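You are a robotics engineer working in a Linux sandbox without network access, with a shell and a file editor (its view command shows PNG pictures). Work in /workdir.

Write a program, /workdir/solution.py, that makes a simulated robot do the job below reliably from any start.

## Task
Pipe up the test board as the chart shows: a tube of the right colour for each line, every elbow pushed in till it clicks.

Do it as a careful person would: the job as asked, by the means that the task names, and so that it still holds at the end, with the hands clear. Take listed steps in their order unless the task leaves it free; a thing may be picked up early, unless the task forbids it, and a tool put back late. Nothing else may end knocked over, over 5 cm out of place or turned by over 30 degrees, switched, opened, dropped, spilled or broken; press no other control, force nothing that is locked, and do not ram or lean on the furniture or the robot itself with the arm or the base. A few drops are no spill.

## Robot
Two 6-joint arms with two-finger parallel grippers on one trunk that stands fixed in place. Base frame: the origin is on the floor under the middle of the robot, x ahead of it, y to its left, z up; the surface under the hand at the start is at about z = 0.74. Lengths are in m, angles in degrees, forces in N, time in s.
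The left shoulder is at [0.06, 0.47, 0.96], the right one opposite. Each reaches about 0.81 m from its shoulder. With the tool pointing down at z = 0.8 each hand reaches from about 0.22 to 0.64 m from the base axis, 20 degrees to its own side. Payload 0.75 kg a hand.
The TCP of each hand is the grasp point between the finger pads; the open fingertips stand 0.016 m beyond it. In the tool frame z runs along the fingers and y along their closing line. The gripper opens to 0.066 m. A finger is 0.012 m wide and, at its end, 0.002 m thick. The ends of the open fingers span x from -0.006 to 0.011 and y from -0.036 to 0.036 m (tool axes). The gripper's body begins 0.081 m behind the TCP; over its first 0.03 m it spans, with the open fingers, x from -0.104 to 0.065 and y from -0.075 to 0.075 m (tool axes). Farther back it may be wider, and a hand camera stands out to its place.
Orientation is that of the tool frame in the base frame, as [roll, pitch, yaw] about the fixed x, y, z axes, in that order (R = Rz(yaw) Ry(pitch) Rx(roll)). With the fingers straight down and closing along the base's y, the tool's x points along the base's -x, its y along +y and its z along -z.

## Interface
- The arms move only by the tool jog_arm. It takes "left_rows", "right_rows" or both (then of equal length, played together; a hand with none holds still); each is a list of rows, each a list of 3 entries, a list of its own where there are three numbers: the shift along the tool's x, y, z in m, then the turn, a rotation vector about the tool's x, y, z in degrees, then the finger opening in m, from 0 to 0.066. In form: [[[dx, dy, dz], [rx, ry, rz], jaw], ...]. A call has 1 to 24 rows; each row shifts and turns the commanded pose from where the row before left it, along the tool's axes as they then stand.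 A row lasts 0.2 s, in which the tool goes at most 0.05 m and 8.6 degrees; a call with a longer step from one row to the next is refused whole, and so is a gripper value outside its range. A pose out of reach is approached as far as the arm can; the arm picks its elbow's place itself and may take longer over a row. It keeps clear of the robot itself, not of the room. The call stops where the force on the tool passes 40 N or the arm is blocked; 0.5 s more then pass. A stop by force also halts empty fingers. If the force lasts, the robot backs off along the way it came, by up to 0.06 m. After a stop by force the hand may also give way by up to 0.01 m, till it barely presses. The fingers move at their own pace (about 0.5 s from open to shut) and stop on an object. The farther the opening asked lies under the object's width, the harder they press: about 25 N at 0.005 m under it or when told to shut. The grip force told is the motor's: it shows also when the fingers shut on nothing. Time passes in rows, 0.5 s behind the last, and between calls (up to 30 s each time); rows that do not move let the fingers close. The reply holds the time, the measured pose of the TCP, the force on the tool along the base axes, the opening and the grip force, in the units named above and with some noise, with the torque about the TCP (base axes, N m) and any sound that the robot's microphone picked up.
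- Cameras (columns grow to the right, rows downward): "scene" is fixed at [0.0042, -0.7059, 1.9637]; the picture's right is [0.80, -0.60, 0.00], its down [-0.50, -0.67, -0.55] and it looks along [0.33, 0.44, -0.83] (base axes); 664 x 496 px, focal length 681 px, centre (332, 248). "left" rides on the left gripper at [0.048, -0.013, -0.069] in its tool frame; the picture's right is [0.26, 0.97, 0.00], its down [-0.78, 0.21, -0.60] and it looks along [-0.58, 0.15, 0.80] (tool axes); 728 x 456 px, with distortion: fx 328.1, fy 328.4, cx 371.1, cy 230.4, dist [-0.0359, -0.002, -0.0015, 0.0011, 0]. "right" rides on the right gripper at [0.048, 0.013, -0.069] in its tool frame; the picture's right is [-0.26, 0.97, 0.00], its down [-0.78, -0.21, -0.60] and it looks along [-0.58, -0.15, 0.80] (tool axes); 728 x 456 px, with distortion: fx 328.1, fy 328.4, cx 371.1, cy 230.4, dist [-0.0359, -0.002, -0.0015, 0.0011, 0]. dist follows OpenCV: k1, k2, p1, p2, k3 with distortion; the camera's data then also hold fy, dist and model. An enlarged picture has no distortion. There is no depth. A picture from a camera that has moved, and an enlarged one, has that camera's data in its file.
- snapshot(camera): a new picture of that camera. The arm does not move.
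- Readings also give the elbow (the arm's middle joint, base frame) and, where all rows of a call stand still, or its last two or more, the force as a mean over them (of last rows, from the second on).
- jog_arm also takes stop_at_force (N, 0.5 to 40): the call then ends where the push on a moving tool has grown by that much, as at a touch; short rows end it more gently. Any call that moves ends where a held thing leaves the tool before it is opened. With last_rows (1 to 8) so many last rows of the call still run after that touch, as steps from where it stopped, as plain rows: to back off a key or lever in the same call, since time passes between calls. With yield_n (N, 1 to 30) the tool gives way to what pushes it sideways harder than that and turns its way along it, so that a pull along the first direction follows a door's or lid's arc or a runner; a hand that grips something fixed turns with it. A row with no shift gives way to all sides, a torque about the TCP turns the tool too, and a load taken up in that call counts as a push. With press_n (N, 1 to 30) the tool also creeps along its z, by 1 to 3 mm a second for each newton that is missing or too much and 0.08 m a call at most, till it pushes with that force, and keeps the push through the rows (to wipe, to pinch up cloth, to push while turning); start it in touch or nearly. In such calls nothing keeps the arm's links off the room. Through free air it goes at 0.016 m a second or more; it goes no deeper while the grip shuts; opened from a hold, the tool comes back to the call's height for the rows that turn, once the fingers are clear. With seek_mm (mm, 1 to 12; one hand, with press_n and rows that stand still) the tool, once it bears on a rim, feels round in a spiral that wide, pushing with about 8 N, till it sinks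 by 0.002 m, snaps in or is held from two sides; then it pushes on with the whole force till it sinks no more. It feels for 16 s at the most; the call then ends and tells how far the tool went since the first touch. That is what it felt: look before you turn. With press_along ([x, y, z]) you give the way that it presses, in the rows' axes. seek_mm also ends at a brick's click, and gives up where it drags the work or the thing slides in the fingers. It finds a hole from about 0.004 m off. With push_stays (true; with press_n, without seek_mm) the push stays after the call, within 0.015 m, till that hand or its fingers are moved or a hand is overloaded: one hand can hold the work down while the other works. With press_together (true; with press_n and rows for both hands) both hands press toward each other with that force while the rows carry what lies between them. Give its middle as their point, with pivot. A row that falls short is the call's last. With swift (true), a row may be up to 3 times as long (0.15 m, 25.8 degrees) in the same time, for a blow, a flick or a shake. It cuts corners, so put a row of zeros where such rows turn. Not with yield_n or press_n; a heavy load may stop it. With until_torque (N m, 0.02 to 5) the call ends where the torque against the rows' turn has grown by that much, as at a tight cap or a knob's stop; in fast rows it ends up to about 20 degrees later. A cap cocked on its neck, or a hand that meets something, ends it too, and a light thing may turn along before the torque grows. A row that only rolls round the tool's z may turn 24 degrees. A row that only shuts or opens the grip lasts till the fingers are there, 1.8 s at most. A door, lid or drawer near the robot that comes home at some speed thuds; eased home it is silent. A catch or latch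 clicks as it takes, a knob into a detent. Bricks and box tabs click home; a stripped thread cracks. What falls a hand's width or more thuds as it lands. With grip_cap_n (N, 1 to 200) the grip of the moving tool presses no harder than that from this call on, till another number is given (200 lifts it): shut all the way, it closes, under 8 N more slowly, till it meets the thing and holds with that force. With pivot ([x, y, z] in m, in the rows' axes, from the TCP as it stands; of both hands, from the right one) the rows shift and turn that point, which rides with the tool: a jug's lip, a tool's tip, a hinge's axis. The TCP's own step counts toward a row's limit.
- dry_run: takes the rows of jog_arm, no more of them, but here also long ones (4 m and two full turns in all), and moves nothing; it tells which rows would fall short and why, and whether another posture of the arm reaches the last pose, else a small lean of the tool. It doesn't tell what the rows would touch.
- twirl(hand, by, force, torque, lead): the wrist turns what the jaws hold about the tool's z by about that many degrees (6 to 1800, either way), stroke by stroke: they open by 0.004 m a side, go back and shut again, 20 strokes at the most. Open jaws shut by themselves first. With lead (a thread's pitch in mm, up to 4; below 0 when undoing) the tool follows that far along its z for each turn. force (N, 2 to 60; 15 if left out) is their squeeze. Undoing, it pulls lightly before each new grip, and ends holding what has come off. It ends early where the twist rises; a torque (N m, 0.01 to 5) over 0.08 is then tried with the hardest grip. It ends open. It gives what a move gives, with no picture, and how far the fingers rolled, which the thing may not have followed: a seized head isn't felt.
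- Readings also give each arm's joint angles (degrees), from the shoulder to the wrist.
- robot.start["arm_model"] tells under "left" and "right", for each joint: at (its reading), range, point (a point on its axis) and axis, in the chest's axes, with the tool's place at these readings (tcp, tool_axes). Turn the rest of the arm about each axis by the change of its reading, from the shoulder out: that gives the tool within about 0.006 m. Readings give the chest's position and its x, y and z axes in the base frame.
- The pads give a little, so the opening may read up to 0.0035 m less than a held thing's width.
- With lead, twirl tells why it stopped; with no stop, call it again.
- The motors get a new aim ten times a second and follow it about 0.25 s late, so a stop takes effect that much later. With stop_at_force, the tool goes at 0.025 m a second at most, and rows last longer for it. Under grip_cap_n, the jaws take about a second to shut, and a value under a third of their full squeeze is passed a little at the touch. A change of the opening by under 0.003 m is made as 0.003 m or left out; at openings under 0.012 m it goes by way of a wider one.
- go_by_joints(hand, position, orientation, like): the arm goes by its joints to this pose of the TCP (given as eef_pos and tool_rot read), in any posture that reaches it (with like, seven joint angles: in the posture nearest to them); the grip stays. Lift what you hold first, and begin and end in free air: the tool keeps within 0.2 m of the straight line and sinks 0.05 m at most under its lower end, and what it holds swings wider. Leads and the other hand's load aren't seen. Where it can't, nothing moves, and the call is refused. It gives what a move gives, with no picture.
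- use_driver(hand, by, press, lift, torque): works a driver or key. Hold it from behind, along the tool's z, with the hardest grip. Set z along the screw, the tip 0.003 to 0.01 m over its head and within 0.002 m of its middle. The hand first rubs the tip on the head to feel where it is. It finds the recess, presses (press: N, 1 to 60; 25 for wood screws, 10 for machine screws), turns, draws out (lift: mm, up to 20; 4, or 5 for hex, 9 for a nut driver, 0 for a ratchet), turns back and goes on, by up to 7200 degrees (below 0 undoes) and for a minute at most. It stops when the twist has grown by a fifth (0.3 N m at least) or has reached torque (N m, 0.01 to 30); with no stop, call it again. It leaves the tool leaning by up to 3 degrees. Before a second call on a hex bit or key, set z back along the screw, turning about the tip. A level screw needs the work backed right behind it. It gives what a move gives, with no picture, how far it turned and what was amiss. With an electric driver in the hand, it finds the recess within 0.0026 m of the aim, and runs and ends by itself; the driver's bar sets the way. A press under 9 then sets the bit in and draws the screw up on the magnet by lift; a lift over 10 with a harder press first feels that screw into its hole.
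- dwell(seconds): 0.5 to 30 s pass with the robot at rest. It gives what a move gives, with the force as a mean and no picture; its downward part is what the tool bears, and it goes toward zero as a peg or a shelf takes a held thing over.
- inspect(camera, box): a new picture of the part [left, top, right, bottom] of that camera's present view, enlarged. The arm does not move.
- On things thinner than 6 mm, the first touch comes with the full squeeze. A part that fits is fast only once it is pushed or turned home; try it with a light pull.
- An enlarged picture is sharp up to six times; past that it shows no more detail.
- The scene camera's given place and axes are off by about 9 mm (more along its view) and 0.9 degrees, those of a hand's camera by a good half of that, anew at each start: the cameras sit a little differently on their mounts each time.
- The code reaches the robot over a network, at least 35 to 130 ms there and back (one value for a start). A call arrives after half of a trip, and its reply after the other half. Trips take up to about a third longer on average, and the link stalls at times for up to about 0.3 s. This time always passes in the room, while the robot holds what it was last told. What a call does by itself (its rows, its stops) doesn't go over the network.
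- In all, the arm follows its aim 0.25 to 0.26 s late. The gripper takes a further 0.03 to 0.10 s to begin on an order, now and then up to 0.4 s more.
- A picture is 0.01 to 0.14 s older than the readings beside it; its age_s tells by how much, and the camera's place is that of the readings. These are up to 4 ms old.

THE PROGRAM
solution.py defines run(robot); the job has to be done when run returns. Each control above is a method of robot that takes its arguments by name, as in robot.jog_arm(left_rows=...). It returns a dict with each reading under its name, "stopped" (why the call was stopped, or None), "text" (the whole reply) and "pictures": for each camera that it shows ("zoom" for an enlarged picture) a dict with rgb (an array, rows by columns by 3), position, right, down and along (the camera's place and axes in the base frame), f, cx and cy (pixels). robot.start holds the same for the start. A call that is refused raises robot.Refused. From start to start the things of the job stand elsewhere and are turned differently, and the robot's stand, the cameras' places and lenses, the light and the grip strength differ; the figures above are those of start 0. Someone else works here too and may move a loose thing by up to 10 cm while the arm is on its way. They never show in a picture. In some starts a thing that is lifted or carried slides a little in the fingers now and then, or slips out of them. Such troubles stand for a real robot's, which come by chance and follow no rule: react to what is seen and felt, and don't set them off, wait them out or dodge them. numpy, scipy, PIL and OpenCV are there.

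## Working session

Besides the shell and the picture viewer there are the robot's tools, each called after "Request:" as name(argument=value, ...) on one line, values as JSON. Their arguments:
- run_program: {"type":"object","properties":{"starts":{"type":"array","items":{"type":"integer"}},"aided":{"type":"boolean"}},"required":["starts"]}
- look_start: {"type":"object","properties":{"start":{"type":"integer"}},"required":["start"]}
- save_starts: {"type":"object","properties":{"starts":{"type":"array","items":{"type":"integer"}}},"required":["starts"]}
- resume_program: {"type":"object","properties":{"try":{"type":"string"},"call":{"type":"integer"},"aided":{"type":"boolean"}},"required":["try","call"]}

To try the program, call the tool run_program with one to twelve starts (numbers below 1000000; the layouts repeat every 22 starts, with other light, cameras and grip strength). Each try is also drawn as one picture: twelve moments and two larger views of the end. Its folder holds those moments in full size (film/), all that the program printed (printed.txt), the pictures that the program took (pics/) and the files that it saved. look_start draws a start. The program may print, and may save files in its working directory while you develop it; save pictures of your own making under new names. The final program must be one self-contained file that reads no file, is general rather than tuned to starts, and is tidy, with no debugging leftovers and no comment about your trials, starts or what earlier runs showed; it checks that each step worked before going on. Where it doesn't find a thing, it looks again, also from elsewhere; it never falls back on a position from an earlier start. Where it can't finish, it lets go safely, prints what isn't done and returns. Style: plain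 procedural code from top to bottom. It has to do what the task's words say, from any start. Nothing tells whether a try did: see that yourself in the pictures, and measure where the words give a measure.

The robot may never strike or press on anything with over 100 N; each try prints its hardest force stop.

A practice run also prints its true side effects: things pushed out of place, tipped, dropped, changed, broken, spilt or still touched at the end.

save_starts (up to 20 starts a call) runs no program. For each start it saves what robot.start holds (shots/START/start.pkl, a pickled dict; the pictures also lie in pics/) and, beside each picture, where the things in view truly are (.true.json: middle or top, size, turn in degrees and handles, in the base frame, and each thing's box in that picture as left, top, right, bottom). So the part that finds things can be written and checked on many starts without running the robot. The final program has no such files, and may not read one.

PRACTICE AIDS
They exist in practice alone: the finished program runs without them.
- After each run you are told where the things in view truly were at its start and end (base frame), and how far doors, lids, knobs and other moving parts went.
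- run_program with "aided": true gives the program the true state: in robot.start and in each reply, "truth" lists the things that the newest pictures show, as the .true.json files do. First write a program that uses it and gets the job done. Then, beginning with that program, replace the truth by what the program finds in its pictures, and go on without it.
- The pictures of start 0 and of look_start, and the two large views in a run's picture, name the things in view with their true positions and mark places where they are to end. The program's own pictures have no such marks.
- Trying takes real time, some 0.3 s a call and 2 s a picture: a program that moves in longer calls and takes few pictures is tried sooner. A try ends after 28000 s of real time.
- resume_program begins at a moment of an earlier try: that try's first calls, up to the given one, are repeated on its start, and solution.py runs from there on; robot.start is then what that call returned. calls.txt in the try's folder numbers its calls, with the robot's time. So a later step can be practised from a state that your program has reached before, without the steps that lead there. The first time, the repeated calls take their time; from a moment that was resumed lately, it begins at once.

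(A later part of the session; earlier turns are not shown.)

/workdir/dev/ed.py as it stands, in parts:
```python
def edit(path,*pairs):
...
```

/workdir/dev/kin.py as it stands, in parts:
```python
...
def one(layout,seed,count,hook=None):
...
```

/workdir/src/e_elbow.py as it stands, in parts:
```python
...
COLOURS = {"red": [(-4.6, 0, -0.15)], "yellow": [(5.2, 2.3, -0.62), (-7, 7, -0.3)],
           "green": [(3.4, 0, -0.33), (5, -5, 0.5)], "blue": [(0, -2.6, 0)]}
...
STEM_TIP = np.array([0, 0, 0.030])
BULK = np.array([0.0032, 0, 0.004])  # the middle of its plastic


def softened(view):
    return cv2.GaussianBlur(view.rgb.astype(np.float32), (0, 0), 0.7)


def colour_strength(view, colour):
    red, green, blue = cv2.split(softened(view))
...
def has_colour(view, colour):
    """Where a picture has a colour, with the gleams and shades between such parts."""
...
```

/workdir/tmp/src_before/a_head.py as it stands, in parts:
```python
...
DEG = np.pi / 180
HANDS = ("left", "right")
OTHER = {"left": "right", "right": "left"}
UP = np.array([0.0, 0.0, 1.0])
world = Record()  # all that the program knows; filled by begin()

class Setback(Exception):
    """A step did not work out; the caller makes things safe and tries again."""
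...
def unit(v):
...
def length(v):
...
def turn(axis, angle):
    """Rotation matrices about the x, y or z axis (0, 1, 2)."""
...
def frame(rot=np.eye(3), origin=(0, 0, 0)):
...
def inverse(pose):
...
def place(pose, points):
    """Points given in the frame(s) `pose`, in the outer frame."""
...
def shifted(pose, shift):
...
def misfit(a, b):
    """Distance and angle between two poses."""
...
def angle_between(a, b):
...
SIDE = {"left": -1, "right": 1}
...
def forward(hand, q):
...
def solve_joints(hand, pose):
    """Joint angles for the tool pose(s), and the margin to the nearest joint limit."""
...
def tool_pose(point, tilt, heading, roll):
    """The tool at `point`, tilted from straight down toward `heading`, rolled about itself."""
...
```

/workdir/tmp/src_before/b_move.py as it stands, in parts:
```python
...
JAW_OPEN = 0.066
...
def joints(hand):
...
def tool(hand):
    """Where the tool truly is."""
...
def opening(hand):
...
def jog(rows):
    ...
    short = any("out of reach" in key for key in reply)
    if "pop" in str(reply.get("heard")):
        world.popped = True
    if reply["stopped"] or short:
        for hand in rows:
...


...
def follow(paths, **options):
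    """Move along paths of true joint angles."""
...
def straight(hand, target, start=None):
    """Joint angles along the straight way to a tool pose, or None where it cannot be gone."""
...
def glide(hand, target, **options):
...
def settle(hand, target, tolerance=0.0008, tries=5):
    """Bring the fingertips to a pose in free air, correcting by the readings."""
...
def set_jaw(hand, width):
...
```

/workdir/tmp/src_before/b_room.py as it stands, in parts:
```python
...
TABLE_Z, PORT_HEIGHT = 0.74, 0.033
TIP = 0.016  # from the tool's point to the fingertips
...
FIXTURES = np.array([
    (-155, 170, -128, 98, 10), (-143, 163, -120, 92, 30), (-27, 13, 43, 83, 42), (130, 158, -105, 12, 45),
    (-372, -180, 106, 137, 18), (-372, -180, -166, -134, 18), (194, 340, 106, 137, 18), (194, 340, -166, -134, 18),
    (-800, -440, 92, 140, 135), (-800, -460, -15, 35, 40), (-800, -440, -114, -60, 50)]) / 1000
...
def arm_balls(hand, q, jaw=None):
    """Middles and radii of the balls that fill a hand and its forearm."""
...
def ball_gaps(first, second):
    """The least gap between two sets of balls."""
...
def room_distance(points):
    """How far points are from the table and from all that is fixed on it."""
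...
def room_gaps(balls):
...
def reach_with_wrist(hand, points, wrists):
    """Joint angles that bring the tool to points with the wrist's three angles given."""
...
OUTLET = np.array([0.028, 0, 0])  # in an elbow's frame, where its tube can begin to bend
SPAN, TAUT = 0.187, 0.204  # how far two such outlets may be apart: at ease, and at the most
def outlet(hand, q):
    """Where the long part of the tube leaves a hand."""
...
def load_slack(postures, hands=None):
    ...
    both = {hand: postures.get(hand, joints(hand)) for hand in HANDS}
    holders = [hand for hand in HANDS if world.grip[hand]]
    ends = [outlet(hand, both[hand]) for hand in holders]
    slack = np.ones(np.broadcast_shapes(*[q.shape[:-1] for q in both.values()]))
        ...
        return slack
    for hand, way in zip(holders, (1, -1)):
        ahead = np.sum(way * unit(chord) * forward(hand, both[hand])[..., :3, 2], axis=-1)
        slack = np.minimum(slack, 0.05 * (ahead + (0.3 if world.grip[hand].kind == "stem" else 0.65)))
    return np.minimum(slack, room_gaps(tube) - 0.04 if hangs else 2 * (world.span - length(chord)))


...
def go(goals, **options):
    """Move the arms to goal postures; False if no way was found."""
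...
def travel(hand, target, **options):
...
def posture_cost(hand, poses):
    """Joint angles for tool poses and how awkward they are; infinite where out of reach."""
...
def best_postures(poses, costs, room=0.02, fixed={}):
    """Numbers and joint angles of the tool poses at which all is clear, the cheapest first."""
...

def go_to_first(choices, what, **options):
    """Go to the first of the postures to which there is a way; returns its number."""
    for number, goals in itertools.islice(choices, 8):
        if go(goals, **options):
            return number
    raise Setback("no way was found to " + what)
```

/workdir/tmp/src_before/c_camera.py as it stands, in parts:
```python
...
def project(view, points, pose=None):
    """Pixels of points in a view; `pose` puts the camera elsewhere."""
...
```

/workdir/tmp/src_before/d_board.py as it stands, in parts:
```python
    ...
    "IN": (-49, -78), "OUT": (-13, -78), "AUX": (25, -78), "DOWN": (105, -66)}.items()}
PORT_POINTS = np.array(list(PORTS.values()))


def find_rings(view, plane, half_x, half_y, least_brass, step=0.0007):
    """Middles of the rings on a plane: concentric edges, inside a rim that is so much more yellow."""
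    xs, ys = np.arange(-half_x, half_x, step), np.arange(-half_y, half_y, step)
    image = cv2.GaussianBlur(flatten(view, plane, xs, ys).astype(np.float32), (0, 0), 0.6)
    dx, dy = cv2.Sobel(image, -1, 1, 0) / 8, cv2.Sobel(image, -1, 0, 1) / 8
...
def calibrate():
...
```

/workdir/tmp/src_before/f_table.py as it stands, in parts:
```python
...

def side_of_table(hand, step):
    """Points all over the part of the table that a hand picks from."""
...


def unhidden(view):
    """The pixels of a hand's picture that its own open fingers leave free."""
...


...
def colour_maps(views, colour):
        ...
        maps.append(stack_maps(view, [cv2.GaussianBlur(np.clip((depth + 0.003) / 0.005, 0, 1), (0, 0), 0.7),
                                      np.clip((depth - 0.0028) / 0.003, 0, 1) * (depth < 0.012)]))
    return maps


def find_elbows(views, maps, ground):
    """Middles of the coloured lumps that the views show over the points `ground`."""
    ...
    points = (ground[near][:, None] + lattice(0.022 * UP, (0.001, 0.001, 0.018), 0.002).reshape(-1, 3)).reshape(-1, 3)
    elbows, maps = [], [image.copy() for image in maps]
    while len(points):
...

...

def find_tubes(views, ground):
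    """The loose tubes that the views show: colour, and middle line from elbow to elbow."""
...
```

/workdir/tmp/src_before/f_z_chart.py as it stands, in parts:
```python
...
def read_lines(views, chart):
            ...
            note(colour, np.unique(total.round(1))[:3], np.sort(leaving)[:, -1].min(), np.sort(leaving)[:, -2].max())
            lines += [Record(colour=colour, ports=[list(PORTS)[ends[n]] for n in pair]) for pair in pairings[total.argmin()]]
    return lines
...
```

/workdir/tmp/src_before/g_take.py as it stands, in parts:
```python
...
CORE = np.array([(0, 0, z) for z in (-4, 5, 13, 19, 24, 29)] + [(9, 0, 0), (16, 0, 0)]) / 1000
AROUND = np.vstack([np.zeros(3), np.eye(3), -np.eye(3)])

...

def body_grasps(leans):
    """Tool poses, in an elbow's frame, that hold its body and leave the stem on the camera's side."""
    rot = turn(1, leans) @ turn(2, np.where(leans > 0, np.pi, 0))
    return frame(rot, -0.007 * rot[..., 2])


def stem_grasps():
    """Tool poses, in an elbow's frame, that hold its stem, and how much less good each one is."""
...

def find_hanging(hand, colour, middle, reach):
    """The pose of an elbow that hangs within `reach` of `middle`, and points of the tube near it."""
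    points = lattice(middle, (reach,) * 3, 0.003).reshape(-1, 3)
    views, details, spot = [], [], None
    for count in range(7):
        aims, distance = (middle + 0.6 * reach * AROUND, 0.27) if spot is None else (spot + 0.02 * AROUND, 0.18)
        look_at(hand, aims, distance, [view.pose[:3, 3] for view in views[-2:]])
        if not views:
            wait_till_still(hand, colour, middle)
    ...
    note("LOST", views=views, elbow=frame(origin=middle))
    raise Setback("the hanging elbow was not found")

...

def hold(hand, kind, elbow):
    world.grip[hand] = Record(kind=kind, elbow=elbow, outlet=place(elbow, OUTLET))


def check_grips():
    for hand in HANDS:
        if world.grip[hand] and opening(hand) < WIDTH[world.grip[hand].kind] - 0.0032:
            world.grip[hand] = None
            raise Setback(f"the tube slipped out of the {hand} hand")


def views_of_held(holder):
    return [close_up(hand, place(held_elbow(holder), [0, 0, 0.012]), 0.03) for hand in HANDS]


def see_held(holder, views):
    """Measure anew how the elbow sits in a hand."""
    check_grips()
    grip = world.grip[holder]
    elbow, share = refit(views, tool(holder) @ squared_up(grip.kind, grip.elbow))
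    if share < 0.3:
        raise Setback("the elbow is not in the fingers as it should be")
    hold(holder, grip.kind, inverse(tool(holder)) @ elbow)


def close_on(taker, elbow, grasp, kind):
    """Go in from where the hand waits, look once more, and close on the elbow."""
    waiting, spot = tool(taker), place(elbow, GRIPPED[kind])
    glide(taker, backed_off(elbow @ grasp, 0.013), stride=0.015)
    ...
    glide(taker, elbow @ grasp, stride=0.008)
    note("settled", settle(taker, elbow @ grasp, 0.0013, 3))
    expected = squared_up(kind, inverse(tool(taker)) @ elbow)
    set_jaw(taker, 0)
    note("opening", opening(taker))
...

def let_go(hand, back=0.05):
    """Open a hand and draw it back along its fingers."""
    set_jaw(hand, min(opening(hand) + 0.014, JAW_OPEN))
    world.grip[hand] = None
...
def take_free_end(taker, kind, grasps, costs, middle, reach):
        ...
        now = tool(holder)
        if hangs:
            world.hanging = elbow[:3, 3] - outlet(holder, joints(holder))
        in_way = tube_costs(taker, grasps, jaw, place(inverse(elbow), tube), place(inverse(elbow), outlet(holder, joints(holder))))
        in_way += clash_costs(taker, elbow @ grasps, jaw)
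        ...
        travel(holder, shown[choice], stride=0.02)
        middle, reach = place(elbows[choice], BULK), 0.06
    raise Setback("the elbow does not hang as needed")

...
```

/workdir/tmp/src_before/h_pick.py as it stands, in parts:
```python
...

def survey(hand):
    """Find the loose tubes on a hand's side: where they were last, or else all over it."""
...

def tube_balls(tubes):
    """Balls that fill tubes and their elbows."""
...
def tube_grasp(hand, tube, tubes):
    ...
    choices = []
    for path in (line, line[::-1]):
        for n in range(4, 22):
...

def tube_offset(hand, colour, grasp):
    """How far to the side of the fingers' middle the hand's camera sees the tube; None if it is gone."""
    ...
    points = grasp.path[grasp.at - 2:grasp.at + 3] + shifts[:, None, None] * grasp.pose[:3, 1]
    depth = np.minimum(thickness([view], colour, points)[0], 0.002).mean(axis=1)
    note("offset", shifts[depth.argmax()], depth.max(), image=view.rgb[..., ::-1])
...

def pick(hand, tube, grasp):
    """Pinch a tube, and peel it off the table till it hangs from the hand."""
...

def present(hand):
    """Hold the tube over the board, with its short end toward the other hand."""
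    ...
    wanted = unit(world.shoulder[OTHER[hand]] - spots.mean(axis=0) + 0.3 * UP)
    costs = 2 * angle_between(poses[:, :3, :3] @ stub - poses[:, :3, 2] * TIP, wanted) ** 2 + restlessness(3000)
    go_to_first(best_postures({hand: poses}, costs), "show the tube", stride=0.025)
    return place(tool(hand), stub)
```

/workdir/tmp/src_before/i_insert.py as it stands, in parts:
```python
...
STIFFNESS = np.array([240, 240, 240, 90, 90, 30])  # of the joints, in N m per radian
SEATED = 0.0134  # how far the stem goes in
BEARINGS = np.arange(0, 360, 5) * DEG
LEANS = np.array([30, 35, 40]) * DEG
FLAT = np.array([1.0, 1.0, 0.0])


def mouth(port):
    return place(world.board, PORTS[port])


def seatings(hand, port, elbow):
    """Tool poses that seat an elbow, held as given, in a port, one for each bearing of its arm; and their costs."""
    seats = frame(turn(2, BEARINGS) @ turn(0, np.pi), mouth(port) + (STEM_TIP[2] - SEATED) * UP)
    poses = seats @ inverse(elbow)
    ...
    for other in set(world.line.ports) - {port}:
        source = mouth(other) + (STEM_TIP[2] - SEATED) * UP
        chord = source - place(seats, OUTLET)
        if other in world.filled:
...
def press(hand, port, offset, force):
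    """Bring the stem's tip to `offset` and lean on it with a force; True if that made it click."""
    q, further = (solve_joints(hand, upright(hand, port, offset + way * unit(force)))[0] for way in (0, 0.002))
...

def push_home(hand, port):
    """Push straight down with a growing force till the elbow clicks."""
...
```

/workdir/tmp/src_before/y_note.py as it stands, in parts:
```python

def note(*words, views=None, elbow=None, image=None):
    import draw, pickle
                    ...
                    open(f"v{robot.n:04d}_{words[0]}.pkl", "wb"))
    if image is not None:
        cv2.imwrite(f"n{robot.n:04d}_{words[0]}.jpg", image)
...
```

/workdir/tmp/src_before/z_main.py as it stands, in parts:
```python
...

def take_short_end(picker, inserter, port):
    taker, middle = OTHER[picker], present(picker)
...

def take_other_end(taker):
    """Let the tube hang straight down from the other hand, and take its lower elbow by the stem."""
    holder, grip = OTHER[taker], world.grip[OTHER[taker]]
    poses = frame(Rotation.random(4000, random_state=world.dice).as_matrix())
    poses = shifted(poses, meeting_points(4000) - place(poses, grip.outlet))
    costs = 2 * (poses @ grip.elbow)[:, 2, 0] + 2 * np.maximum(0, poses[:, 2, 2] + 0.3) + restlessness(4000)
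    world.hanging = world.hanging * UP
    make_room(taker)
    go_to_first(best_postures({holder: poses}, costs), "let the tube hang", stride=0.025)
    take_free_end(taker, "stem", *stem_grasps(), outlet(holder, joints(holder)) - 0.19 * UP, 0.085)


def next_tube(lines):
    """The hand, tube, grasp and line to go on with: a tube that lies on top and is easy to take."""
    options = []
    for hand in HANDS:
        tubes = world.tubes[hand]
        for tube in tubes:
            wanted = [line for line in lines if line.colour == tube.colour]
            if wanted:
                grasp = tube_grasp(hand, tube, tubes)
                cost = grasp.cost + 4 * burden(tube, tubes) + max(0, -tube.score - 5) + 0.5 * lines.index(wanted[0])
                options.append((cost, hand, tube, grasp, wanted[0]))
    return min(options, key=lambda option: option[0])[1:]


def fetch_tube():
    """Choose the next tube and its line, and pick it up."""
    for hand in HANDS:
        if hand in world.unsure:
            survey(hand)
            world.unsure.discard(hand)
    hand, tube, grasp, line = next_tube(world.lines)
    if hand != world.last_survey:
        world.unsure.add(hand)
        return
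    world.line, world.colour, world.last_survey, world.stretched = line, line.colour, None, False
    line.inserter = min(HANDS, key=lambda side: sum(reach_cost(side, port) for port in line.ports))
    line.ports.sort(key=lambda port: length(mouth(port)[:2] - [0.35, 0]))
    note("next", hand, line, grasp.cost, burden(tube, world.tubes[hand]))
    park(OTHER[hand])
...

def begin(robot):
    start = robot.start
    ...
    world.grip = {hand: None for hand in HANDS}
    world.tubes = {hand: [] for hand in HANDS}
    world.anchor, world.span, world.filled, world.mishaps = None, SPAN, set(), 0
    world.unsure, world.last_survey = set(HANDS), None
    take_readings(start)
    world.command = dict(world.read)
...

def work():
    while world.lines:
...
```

View /workdir/tmp/a.png

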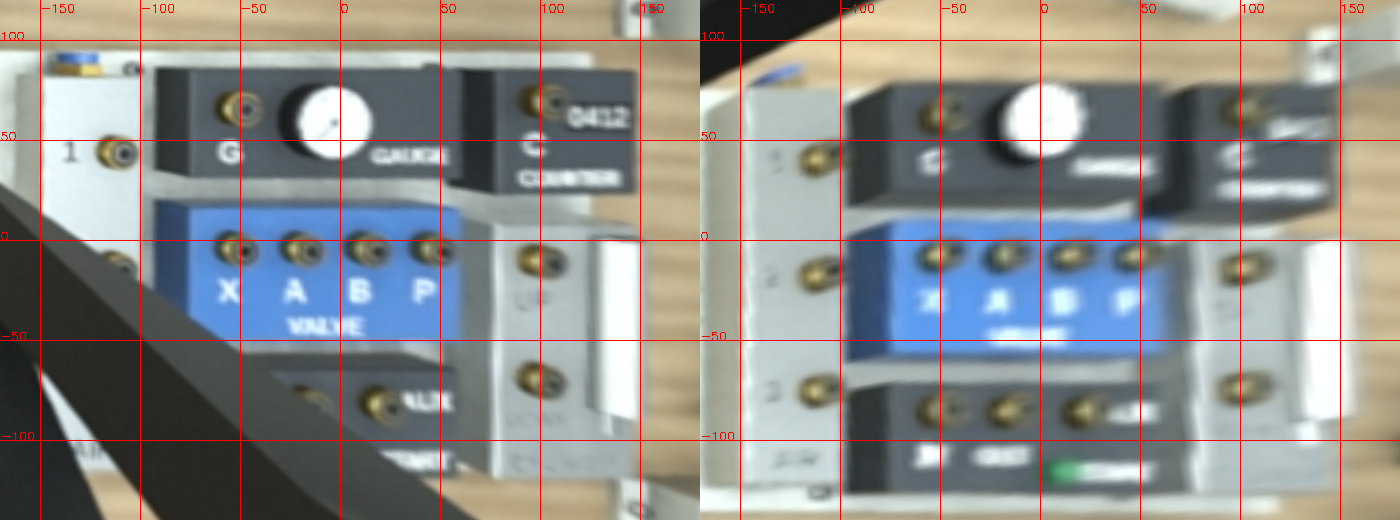

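```bash
cd /workdir; cat > tmp/e.py <<'E'
from ed import edit
edit('b_move.py',
('''    if "pop" in str(reply.get("heard")):
        world.popped = True
''','''    world.heard |= {sound for sound in ("snap", "pop") if sound in str(reply.get("heard"))}
'''))
edit('b_room.py',
('(130, 158, -105, 12, 45),\n','(130, 158, -105, 12, 45),\n    (4, 18, -114, -100, 37),'),
('),    (-372','), (-372'),
('''    return np.minimum(slack, room_gaps(tube) - 0.04 if hangs else 2 * (world.span - length(chord)))
''','''    span = world.span - sum(world.grip[hand].spent for hand in holders)
    return np.minimum(slack, room_gaps(tube) - 0.04 if hangs else 2 * (span - length(chord)))
'''),
('''def go_to_first(choices, what, **options):
    """Go to the first of the postures to which there is a way; returns its number."""
    for number, goals in itertools.islice(choices, 8):
        if go(goals, **options):
            return number
    raise Setback("no way was found to " + what)
''','''def go_to_first(choices, purpose, **options):
    """Go to the first of the postures to which there is a way, and return its number.

    A move without a purpose is one that can be done without."""
    for number, goals in itertools.islice(choices, 8):
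        if go(goals, **options):
            return number
    if purpose:
        raise Setback("no way was found to " + purpose)
'''))
edit('d_board.py',
('''PORT_POINTS = np.array(list(PORTS.values()))
''','''PORT_POINTS = np.array(list(PORTS.values()))
BLUE_VALVE = np.array(list(itertools.product((-71, 67), (-48, 21), (-26, -5)))) / 1000  # its corners


def mouth(port):
    return place(world.board, PORTS[port])
'''))
edit('e_elbow.py',
('''BULK = np.array([0.0032, 0, 0.004])  # the middle of its plastic
''','''BULK = np.array([0.0032, 0, 0.004])  # the middle of its plastic
SEATED = 0.0134  # how far the stem goes into a port


def seat_of(port):
    """Where the origin of an elbow is that sits in a port."""
    return mouth(port) + (STEM_TIP[2] - SEATED) * UP
'''))
edit('f_table.py',
(('def side_of_table','def unhidden'),'''def table_points(area, step):
    """Points all over an area of the table: a hand's side, or the part round the board."""
    if area == "board":
        return lattice(world.board[:3, 3] - PORT_HEIGHT * UP, (0.25, 0.33, 0), step).reshape(-1, 3)
    return lattice(np.array([0.48, -0.02 - 0.28 * SIDE[area], TABLE_Z]), (0.27, 0.25, 0), step).reshape(-1, 3)


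'''),
('''                                      np.clip((depth - 0.0028) / 0.003, 0, 1) * (depth < 0.012)]))
''','''                                      np.clip((depth - 0.0028) / 0.003, 0, 1) * (depth < 0.012)]))
        if colour == "blue":
            valve = cv2.convexHull(np.int32(project(view, place(world.board, BLUE_VALVE)).clip(-9999, 9999)))
            cv2.fillConvexPoly(maps[-1], valve, (0.3, 0.27, 0))
'''),
(('def find_elbows','    elbows, maps = []'),'''def find_elbows(views, maps, ground, top):
    """Middles of the coloured lumps that the views show over the points `ground`, up to a height."""
    ground = ground[room_distance(ground + (top - 0.015) * UP) > 0.003]
    near = np.any([evidence(views, maps, ground + z * UP)[0][..., 1] > 0.15 for z in np.arange(0.008, top, 0.012)], axis=0)
    points = (ground[near][:, None] + lattice((top / 2 + 0.002) * UP, (0.001, 0.001, top / 2 - 0.002), 0.002).reshape(-1, 3)).reshape(-1, 3)
'''),
(('def find_tubes',None),'''def find_tubes(views, ground, top):
    """The tubes that the views show: colour, middle line from elbow to elbow, and the ports they sit in."""
    tubes = []
    for colour in COLOURS:
        maps = colour_maps(views, colour)
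        lines = [set(line.ports) for line in world.lines if line.colour == colour]
        ends = [(elbow, set()) for elbow in find_elbows(views, maps, ground, top)]
        for port in sorted(world.filled & set().union(*lines)):
            ends = [end for end in ends if end[1] or length(end[0] - seat_of(port)) > 0.015]
            if length(ground - seat_of(port)).min() < top:
                ends.append((seat_of(port) - BULK[2] * UP, {port}))
        found, points = [], np.array([point for point, _ in ends])
        for a, (start, first) in enumerate(ends):
            for b, (score, line) in enumerate(trace(views, maps, start, points)):
                ports = first | ends[b][1]
                fits = not ports or any(ports == line_ports & world.filled for line_ports in lines)
                if a != b and fits and score > -14 - 6 * len(ports) and (len(ports) == 2 or not first):
                    found.append((score + 100 * (len(ports) == 2), a, b, Record(colour=colour, line=line, score=score, ports=ports)))
        used, taken = set(), np.zeros((1, 3))
        for _, a, b, tube in sorted(found, key=lambda entry: -entry[0]):
            if not used & {a, b} and np.mean(length(tube.line[:, None] - taken).min(axis=1) < 0.005) < 0.4:
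                used, taken = used | {a, b}, np.vstack([taken, tube.line])
                tubes.append(tube)
    return tubes
'''))
edit('g_take.py',
(('def body_grasps','def stem_grasps'),'''def body_grasps(leans):
    """Tool poses, in an elbow's frame, that hold its body and leave the stem on the camera's side."""
    rot = turn(1, leans) @ turn(2, np.where(leans > 0, np.pi, 0))
    return frame(rot, -0.007 * rot[..., 2])


'''),
('''def find_hanging(hand, colour, middle, reach):
    """The pose of an elbow that hangs within `reach` of `middle`, and points of the tube near it."""
    points = lattice(middle, (reach,) * 3, 0.003).reshape(-1, 3)
    views, details, spot = [], [], None
''','''def find_elbow(hand, middle, reach, dip=15):
    """The pose of the elbow that is within `reach` of `middle`, and points of the tube near it."""
    points = lattice(middle, (reach,) * 3, 0.003).reshape(-1, 3)
    colour, views, details, spot = world.colour, [], [], None
    set_jaw(hand, JAW_OPEN)
'''),
('''for view in views[-2:]])
''','''for view in views[-2:]], dip)
'''),
('"the hanging elbow was not found"','"the elbow was not found"'),
(('def hold(','def views_of_held'),'''def hold(hand, kind, elbow):
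    world.grip[hand] = Record(kind=kind, elbow=elbow, outlet=place(elbow, OUTLET), way=elbow[:3, 0], spent=0)


def holders():
    return [hand for hand in HANDS if world.grip[hand]]


def let_go(hand, back=0.05):
    """Open a hand and draw it back along its fingers."""
    if world.grip[hand]:
        world.grip[hand], world.hanging = None, -HANGING * UP
    set_jaw(hand, min(opening(hand) + 0.014, JAW_OPEN))
    for distance in (back, 0.6 * back, 0.3 * back):
        path = straight(hand, backed_off(tool(hand), distance))
        if path is not None:
            return follow({hand: path}, stride=0.02)


def check_grips():
    for hand in holders():
        if opening(hand) < WIDTH[world.grip[hand].kind] - 0.0032:
            world.strayed |= holders() == [hand]
            let_go(hand)
            raise Setback(f"the tube slipped out of the {hand} hand")


'''),
('''    note("settled", settle(taker, elbow @ grasp, 0.0013, 3))
''','''    settle(taker, elbow @ grasp, 0.0013, 3)
    note("settled", misfit(tool(taker), elbow @ grasp)[0])
'''),
(('def let_go(hand, back=0.05):\n    """Open a hand and draw it back along its fingers."""\n    set_jaw','        in_way = '),'''def take_standing(hand, elbow, tube):
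    """Take an elbow that stands in a hole by its body, given points on its tube."""
    grasps, jaw = body_grasps(np.array([-50, -40, -30, -20, -10, 10, 20, 30, 40, 50]) * DEG), WIDTH["body"] + 0.014
    grasps = np.concatenate([grasps, grasps @ frame(turn(2, np.pi))])
    poses = elbow @ grasps
    q, costs = posture_cost(hand, poses)
    costs += (posture_cost(hand, backed_off(poses, 0.05))[1] + 300 * np.maximum(0, 0.008 - room_gaps(arm_balls(hand, q, jaw)))
              + (np.arange(20) >= 10) + 2 * np.abs(grasps[:, 0, 2] - 0.4) + restlessness(20))
    if len(tube):
        costs += 300 * np.maximum(0, 0.003 - ball_gaps(hand_at(hand, poses, jaw), (tube, np.zeros(len(tube)))))
    set_jaw(hand, jaw)
    choice = go_to_first(best_postures({hand: backed_off(poses, 0.05)}, costs), "the standing elbow")
    close_on(hand, elbow, grasps[choice], "body")


def free_end(holder, hangs):
    """The middle and the reach of the space in which a free end of the held tube must be."""
    grip = world.grip[holder]
    if hangs:
        return outlet(holder, joints(holder)) + world.hanging, 0.085
    return place(tool(holder), 0.35 * grip.stub + 0.65 * grip.outlet) - 0.012 * UP, grip.spent + 0.025


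def take_free_end(taker, kind, grasps, costs, hangs):
    """Take the elbow that hangs from the other hand, or else the one that sticks out of it."""
    holder, jaw = OTHER[taker], WIDTH[kind] + 0.022
    for _ in range(5):
        check_grips()
        elbow, tube = find_elbow(taker, *free_end(holder, hangs))
        now = tool(holder)
        if hangs:
            world.hanging = elbow[:3, 3] - outlet(holder, joints(holder))
'''),
('''        middle, reach = place(elbows[choice], BULK), 0.06
''','''        if hangs:
            world.hanging = elbows[choice, :3, 3] - outlet(holder, joints(holder))
'''),
('''AROUND = ''','''HANGING = 0.21  # how far under one outlet the tube's other elbow hangs
AROUND = '''),
)
edit('b_room.py',('''    holders = [hand for hand in HANDS if world.grip[hand]]
    ends = [outlet(hand, both[hand]) for hand in holders]''','''    ends = [outlet(hand, both[hand]) for hand in holders()]'''),
('zip(holders, (1, -1))','zip(holders(), (1, -1))'),('for hand in holders)','for hand in holders())'))
edit('h_pick.py',
(('def survey','def tube_balls'),'''def survey(area):
    """Find the tubes in an area; on a hand's side, first where they were last."""
    aims, known, views = table_points(area, 0.03), world.tubes[area], []
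    if known and area != "board":
        lines = np.vstack([tube.line[::3] for tube in known])
        aims = aims[length(aims[:, None, :2] - lines[:, :2]).min(axis=1) < 0.05]
    for hand in pickers(area):
        park(OTHER[hand])
        own = aims[SIDE[hand] * (aims[:, 1] - world.board[1, 3]) < 0.1] if area == "board" else aims
        views += look_over(hand, own, 7 if known or area == "board" else 10)
    if area == "board" and "pop" in world.heard:
        world.heard.discard("pop")
        for line in world.lines:
            maps = [stack_maps(view, [has_colour(view, line.colour)]) for view in views]
            world.filled -= {port for port in line.ports if evidence(views, maps, seat_of(port)[None])[0].max() < 0.5}
    world.tubes[area] = find_tubes(views, table_points(area, 0.004), 0.064 if area == "board" else 0.04)
    world.last_survey = area
    note("tubes", area, *[f"{tube.colour}:{tube.score:.0f}{'*' * len(tube.ports)}" for tube in world.tubes[area]], keep=views if area == "board" else None)
    if area != "board" and len(world.tubes[area]) < len(known):
        world.tubes[area] = []
        survey(area)


def pickers(area):
    return HANDS if area == "board" else [area]


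'''),
('for path in (line, line[::-1]):','for path in [line] if tube.ports else [line, line[::-1]]:'),
('''def tube_offset(hand, colour, grasp):''','''def tube_offset(hand, grasp):'''),
('thickness([view], colour, points)','thickness([view], world.colour, points)'),
(('def pick(','def present'),'''def unrack(hand, tube):
    """Lift one of a tube's elbows out of the rack and lay it down; False if none stands in a rack."""
    for end in sorted((tube.line[0], tube.line[-1])[:2 - len(tube.ports)], key=lambda end: -end[2]):
        if end[2] > TABLE_Z + 0.028:
            elbow, points = find_elbow(hand, end, 0.018, 40)
            if elbow[2, 2] < -0.95:
                take_standing(hand, elbow, points)
                try:
                    glide(hand, shifted(tool(hand), 0.024 * UP), stride=0.006)
                    glide(hand, shifted(tool(hand), 0.035 * elbow[:3, 0]), stride=0.01)
                finally:
                    let_go(hand)
                return True
    return False


def pinch(hand, grasp):
    """Pinch a tube where it lies; returns how the hand holds it."""
    set_jaw(hand, PICK_JAW)
    travel(hand, backed_off(grasp.pose, 0.06))
    glide(hand, backed_off(grasp.pose, 0.025), stride=0.02)
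    offset = tube_offset(hand, grasp)
    if offset is None:
        glide(hand, backed_off(grasp.pose, 0.06))
        raise Setback("the tube is no longer where it was")
    pose = shifted(grasp.pose, offset * grasp.pose[:3, 1])
    settle(hand, backed_off(pose, 0.015), 0.002, 2)
    come_down(hand, shifted(pose, -0.002 * grasp.low * UP))
    note("down", place(inverse(pose), tool(hand)[:3, 3]), grasp.low, grasp.cost)
    set_jaw(hand, 0)
    if not 0.001 < opening(hand) < 0.0045:
        let_go(hand)
        raise Setback("the fingers missed the tube")
    stub, before, spot, after = place(inverse(tool(hand)), grasp.path[[0, grasp.at - 1, grasp.at, grasp.at + 1]])
    way = unit(after - before)
    return Record(kind="tube", outlet=spot * [1, 0, 1] + 0.02 * way, way=way, stub=stub, spent=STEP * grasp.at + 0.007)


def peel(hand, way, far):
    """Peel the pinched tube off the table toward its far end, till it hangs from the hand."""
    draw = world.dice.uniform
    glide(hand, shifted(tool(hand), 0.05 * UP), stride=0.015)
    spots = draw([0.3, -0.3, 0], [0.6, 0.3, 0], (3000, 3)) + [0, -0.2 * SIDE[hand], TABLE_Z + 0.33]
    poses = tool_pose(spots, draw(0, 70, 3000) * DEG, outward(hand, far) + draw(-1, 1, 3000), draw(-np.pi, np.pi, 3000))
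    lower, lower_costs = posture_cost(hand, shifted(poses, -0.14 * UP))
    costs = 25 * length((spots - far)[:, :2]) + lower_costs + (poses[:, :3, :3] @ way)[:, 2]
    top = go_to_first(((n, {hand: lower[n]}) for n, _ in best_postures({hand: poses}, costs)), "lift the tube", stride=0.025)
    glide(hand, poses[top], stride=0.02)


def pick(hand, grasp):
    """Pick a tube up; if it will not come, put it back."""
    grip, spot = pinch(hand, grasp), tool(hand)
    try:
        if world.anchor is None:
            peel(hand, grip.way, grasp.path[-1])
        else:
            glide(hand, shifted(spot, 0.05 * UP + 0.025 * unit(world.anchor - spot[:3, 3])), stride=0.01)
    except Setback:
        world.strayed = True
        go({hand: solve_joints(hand, shifted(spot, 0.025 * UP))[0]}, stride=0.02)
        let_go(hand)
        raise
    world.grip[hand], world.hanging = grip, (grip.spent - HANGING - 0.03) * UP
    check_grips()


'''),
(('    costs = 2 * angle_between(poses[:, :3, :3] @ stub',None),'''    costs = 2 * angle_between(poses[:, :3, :3] @ stub - poses[:, :3, 2] * TIP, wanted) ** 2 + restlessness(3000)
    go_to_first(best_postures({hand: poses}, costs - 15 * spots[:, 2] * (world.anchor is not None)), "show the tube", stride=0.025)


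def bring_outlet(hand, spots, costs, purpose):
    """Bring the place where the tube leaves a hand to one of the spots, with the tube pointing down."""
    grip = world.grip[hand]
    poses = frame(Rotation.random(len(spots), random_state=world.dice).as_matrix())
    poses = shifted(poses, spots - place(poses, grip.outlet))
    costs = costs + 2 * poses[:, 2, :3] @ grip.way + 2 * np.maximum(0, poses[:, 2, 2] + 0.3) + restlessness(len(spots))
    go_to_first(best_postures({hand: poses}, costs), purpose, stride=0.025)


def give_up_end(hand):
    """Raise the tube well over the board, and let the end that is in one hand drop."""
    draw, spots = world.dice.uniform, meeting_points(1000)
    spots = {OTHER[hand]: spots, hand: spots + draw([-0.1, 0, -0.12], [0.1, 0.2, 0], (1000, 3)) * [1, -SIDE[hand], 1]}
    poses = {side: forward(side, reach_with_wrist(side, spots[side], joints(side)[3:] * draw(0.6, 1, (1000, 3)))) for side in HANDS}
    go_to_first(best_postures(poses, np.zeros(1000)), None, stride=0.025)
    let_go(hand)


def put_down(hand):
    """Lay the held tube on the hand's side of the table; with one end seated, as far that way as it reaches."""
    draw = world.dice.uniform
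    make_room(OTHER[hand])
    if world.anchor is None:
        spots = place(world.board, draw([0.22, 0.02, 0.25], [0.32, 0.1, 0.28], (4000, 3)) * [SIDE[hand], 1, 1])
        bring_outlet(hand, spots, 0, None)
        spots = tool(hand)[:3, 3] * FLAT + draw([-0.16, -0.03, TABLE_Z + 0.045], [-0.1, 0.03, TABLE_Z + 0.06], (2000, 3))
        world.grip[hand] = None
    else:
        spots = world.anchor + draw([-0.15, -0.17, 0.015], [0.1, 0.17, 0.04], (2000, 3))
    poses = forward(hand, reach_with_wrist(hand, spots, joints(hand)[3:] * draw(0.3, 1, (2000, 3))))
    go_to_first(best_postures({hand: poses}, 8 * SIDE[hand] * spots[:, 1]), None, stride=0.02)
    let_go(hand)
    world.strayed |= abs(tool(hand)[1, 3] - world.board[1, 3]) < 0.2
    world.unsure.add(hand)
    world.tubes[hand] = []
'''))
edit('i_insert.py',
('SEATED = 0.0134  # how far the stem goes in\n',''),
('''FLAT = np.array([1.0, 1.0, 0.0])


def mouth(port):
    return place(world.board, PORTS[port])
''',''),
('mouth(port) + (STEM_TIP[2] - SEATED) * UP)','seat_of(port))'),
('''        source = mouth(other) + (STEM_TIP[2] - SEATED) * UP
        chord = source - place(seats, OUTLET)''','''        chord = seat_of(other) - place(seats, OUTLET)'''),
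('''lean on it with a force; True if that made it click."""''','''lean on it with a force."""'''),
('''    check_grips()
    return "snap" in str(world.reply.get("heard"))
''','''    check_grips()
'''),
(('def push_home',None),'''def enter(hand, port):
    """Put the held elbow's stem into the mouth of a port."""
    world.bearing = over_port(hand, port)
    see_held(hand, views_of_held(hand))
    for attempt in range(7):
        if attempt % 3 == 0:
            glide(hand, upright(hand, port, 0.014 * UP), stride=0.01)
            see_held(hand, [aligned_on(close_up(side, mouth(port) + 0.018 * UP, 0.04), port) for side in HANDS])
        spot = 0.006 * (attempt % 3 > 0) * turn(2, attempt * 100 * DEG)[:, 0]
        if feel_for_bore(hand, port, spot, 0.001 + 0.0002 * attempt):
            return
        glide(hand, upright(hand, port, stem_tip(hand, port) * FLAT + 0.008 * UP), stride=0.006)
    glide(hand, shifted(tool(hand), 0.04 * UP), stride=0.02)
    raise Setback(f"the stem did not find its way into port {port}")


def push_home(hand, port):
    """Push straight down with a growing force, at last with a twist, till the elbow clicks; True if it did."""
    over, bearing = stem_tip(hand, port) * FLAT, world.bearing
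    for force, twist in ((6, 0), (10, 0), (13, 0), (16, 0), (17, 6), (18, -6), (20, 6), (21, -6), (22, 0)):
        world.bearing = bearing + twist * DEG
        if solve_joints(hand, upright(hand, port, -SEATED * UP))[1] < 2 * DEG:
            world.bearing = bearing
        press(hand, port, over + stem_tip(hand, port)[2] * UP, -force * UP)
        depth = -stem_tip(hand, port)[2]
        if "snap" in world.heard or force >= 10 and depth < 0.004 or depth > SEATED + 0.002:
            break
    press(hand, port, stem_tip(hand, port), np.zeros(3))
    return "snap" in world.heard


def take_again(hand, port):
    """Take an elbow again that has slipped from the fingers and may be left standing in its port."""
    world.entered = False
    elbow, tube = find_elbow(hand, seat_of(port), 0.015, 40)
    if elbow[2, 2] > -0.95 or length(place(elbow, STEM_TIP) - mouth(port)) > 0.016:
        raise Setback(f"the elbow has come out of port {port}")
    world.entered, world.bearing = True, np.arctan2(elbow[1, 0], elbow[0, 0])
    take_standing(hand, elbow, tube)


def seat(hand, port):
    """Put the held elbow into a port, push it home and let go of it; or go on with that where it broke off."""
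    if not world.entered:
        world.heard.discard("snap")
        enter(hand, port)
        world.entered = True
    elif not world.grip[hand] and "snap" not in world.heard:
        take_again(hand, port)
    if "snap" not in world.heard and not push_home(hand, port):
        glide(hand, shifted(tool(hand), 0.02 * UP), stride=0.006)
        check_grips()
        world.entered = False
        glide(hand, shifted(tool(hand), 0.03 * UP), stride=0.02)
        raise Setback(f"the elbow did not click into port {port}")
    world.filled.add(port)
    world.entered, world.grip[hand] = False, None
    world.anchor = None if world.filled.issuperset(world.line.ports) else seat_of(port)
    set_jaw(hand, 0.026)
    glide(hand, shifted(tool(hand), 0.05 * UP), stride=0.02)
'''))
edit('a_head.py',('world = Record()','FLAT = np.array([1.0, 1.0, 0.0])\nworld = Record()'))
edit('y_note.py',('image=None):','image=None, keep=None):'),
('    if image is not None:','''    if keep:
        pickle.dump(([dict(vars(v), rgb=cv2.imencode(".jpg", v.rgb, [1, 97, cv2.IMWRITE_JPEG_SAMPLING_FACTOR, 0x111111])[1]) for v in keep], set(world.filled), None),
                    open(f"v{robot.n:04d}_{words[0]}.pkl", "wb"))
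    if image is not None:'''))
edit('z_main.py',
(('def take_short_end','def begin'),'''def take_other_end(taker):
    """Let the tube hang straight down from the other hand, and take its lower elbow by the stem."""
    world.hanging = world.hanging * UP
    make_room(taker)
    bring_outlet(OTHER[taker], meeting_points(4000), 0, "let the tube hang")
    take_free_end(taker, "stem", *stem_grasps(), True)


def take_first_end(picker, inserter, port):
    """Pass a tube that has just been picked up to the other hand: by the near elbow, or failing that the far one."""
    taker, free = OTHER[picker], world.anchor is None
    if free and world.mishaps in (2, 4, 5):
        return take_other_end(taker)
    present(picker)
    if taker == inserter and (world.mishaps < 3 or not free):
        take_free_end(taker, "body", *body_options(inserter, port), False)
    else:
        take_free_end(taker, "stem", *stem_grasps(), False)
    let_go(picker)


def open_ports(line):
    return [port for port in line.ports if port not in world.filled]


def open_lines():
    """The lines still to do; those that have given much trouble come last."""
    return sorted((line for line in world.lines if open_ports(line)), key=lambda line: line.setbacks // 10)


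def next_tube(areas):
    """Area, hand, tube, grasp and line to go on with: a tube that lies on top and is easy to take."""
    options, lines = [], open_lines()
    for area in areas:
        tubes = world.tubes[area]
        for tube, hand in itertools.product(tubes, pickers(area)):
            wanted = [line for line in lines if line.colour == tube.colour and tube.ports == world.filled & set(line.ports)]
            aside = np.abs(place(inverse(world.board), tube.line)[:, 0]).min()
            if wanted and (area != "board" or aside < 0.15):
                grasp = tube_grasp(hand, tube, tubes)
                cost = (min(grasp.cost, 50) + 4 * burden(tube, tubes) + max(0, -tube.score - 5) + 0.5 * lines.index(wanted[0])
                        + sum(length(tube.line - spot).min() < 0.01 for spot in world.missed))
                options.append((cost, (area, hand, tube, grasp, wanted[0])))
    return min(options, key=lambda option: option[0], default=(0, None))[1]


def choose_tube():
    """Look for the next tube: first over the board if one may have come to lie there, then on the sides."""
    if world.strayed or "pop" in world.heard or any(len(open_ports(line)) == 1 for line in world.lines):
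        survey("board")
        choice = next_tube(["board"])
        if choice:
            return choice
        world.strayed = False
    while True:
        for area in sorted(world.unsure):
            survey(area)
            world.unsure.discard(area)
        choice = next_tube(HANDS)
        if not choice:
            world.unsure, world.strayed = set(HANDS), True
            raise Setback("no tube was found for a line")
        if choice[0] == world.last_survey:
            return choice
        world.unsure.add(choice[0])


def fetch_tube():
    """Choose the next tube and its line, and pick it up."""
    world.anchor = None
    area, hand, tube, grasp, line = choose_tube()
    world.line, world.colour, world.last_survey, world.stretched = line, line.colour, None, False
    line.inserter = min(HANDS, key=lambda side: sum(reach_cost(side, port) for port in open_ports(line)))
    line.ports.sort(key=lambda port: length(mouth(port)[:2] - [0.35, 0]))
    note("next", hand, line, grasp.cost, burden(tube, world.tubes[area]))
    park(OTHER[hand])
    if unrack(hand, tube):
        return
    if not np.isfinite(grasp.cost):
        raise Setback("the tube lies out of reach")
    world.anchor = next((seat_of(port) for port in tube.ports), None)
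    world.missed.append(grasp.path[grasp.at])
    pick(hand, grasp)
    world.missed.pop()
    world.tubes[area] = [other for other in world.tubes[area] if other is not tube]


def start_afresh():
    """Put down a tube with which there is no getting on."""
    world.strayed |= world.entered
    if world.entered or world.mishaps > 8:
        world.entered, world.strayed = False, True
        for hand in holders():
            let_go(hand)
    if len(holders()) == 2:
        give_up_end(world.line.inserter)
    for hand in holders():
        put_down(hand)


def next_step():
    """Do what comes next, going by what the hands hold."""
    check_grips()
    if not holders() and not world.entered:
        return fetch_tube()
    if world.mishaps > 5:
        return start_afresh()
    inserter, helper, port = world.line.inserter, OTHER[world.line.inserter], open_ports(world.line)[0]
    pinching = [hand for hand in holders() if world.grip[hand].kind == "tube"]
    if world.entered:
        seat(inserter, port)
    elif pinching and len(holders()) == 2:
        give_up_end(pinching[0])
    elif pinching:
        take_first_end(pinching[0], inserter, port)
    elif holders() == [helper]:
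        take_over(inserter, "body", *body_options(inserter, port))
    elif len(holders()) == 2:
        if not world.stretched:
            world.stretched = True
            stretch()
        if can_seat(inserter, port) and world.mishaps < 3:
            seat(inserter, port)
        else:
            give_up_end(inserter)
    elif can_seat(inserter, port) and world.anchor is None:
        take_other_end(helper)
    elif can_seat(inserter, port) and world.mishaps != 3:
        seat(inserter, port)
    elif world.grip[inserter].kind == "body" and (world.anchor is not None or world.mishaps < 2):
        take_over(helper, "stem", *stem_grasps())
    else:
        take_other_end(helper)


'''),
('''    world.tubes = {hand: [] for hand in HANDS}
    world.anchor, world.span, world.filled, world.mishaps = None, SPAN, set(), 0
    world.unsure, world.last_survey = set(HANDS), None
''','''    world.tubes = {area: [] for area in HANDS + ("board",)}
    world.unsure, world.last_survey, world.strayed, world.missed = set(HANDS), None, False, []
    world.lines, world.line, world.filled, world.entered = [], None, set(), False
    world.anchor, world.span, world.heard, world.mishaps = None, SPAN, set(), 0
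'''),
(('def work():',None),'''def prepare():
    """Calibrate the arms and read the chart."""
    for tries_left in (2, 1, 0):
        try:
            calibrate()
            world.lines = read_chart()
            return
        except Setback as setback:
            note("SETBACK", setback)
            world.mishaps += 1
            if not tries_left:
                raise


def work():
    """Take step after step till all lines are done; after a setback, go on from where things stand."""
    setbacks, world.mishaps = 0, 0
    while open_lines() or "pop" in world.heard:
        checkpoint()
        try:
            next_step() if open_lines() else survey("board")
            world.mishaps = 0
        except Setback as setback:
            note("SETBACK", setback)
            setbacks, world.mishaps = setbacks + 1, world.mishaps + 1
            if world.line:
                world.line.setbacks += 1
            if setbacks > 80 or world.mishaps > 12:
                raise


def clear_hands():
    """Put down what is still held, and draw both hands back to their sides."""
    for step in [start_afresh] * 2 + [lambda: park("left"), lambda: park("right")] * 2:
        try:
            step()
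        except Setback:
            world.mishaps += 9


def run(robot):
    begin(robot)
    try:
        prepare()
        work()
    except Setback as setback:
        left = ", ".join("-".join(line.ports) for line in open_lines()) or "all lines"
        print(f"Not done: {left} ({setback}).")
    clear_hands()
'''))
edit('f_z_chart.py',('Record(colour=colour, ports=','Record(colour=colour, setbacks=0, ports='))
E
dev/py tmp/e.py; grep -n "FIXTURES = " -A5 src/b_room.py; python3 -m pyflakes --version; grep -n "find_hanging\|side_of_table\|popped" src/*.py dev/kin.py dev/diag.py
```

```text
8:FIXTURES = np.array([
9-    (-155, 170, -128, 98, 10), (-143, 163, -120, 92, 30), (-27, 13, 43, 83, 42), (130, 158, -105, 12, 45),
10-    (4, 18, -114, -100, 37), (-372, -180, 106, 137, 18), (-372, -180, -166, -134, 18), (194, 340, 106, 137, 18), (194, 340, -166, -134, 18),
11-    (-800, -440, 92, 140, 135), (-800, -460, -15, 35, 40), (-800, -440, -114, -60, 50)]) / 1000
12-
13-
dev/kin.py:27:    def find_hanging(hand,colour,middle,reach):
dev/kin.py:34:    m.find_hanging=find_hanging
python3.13: No module named pyflakes
```

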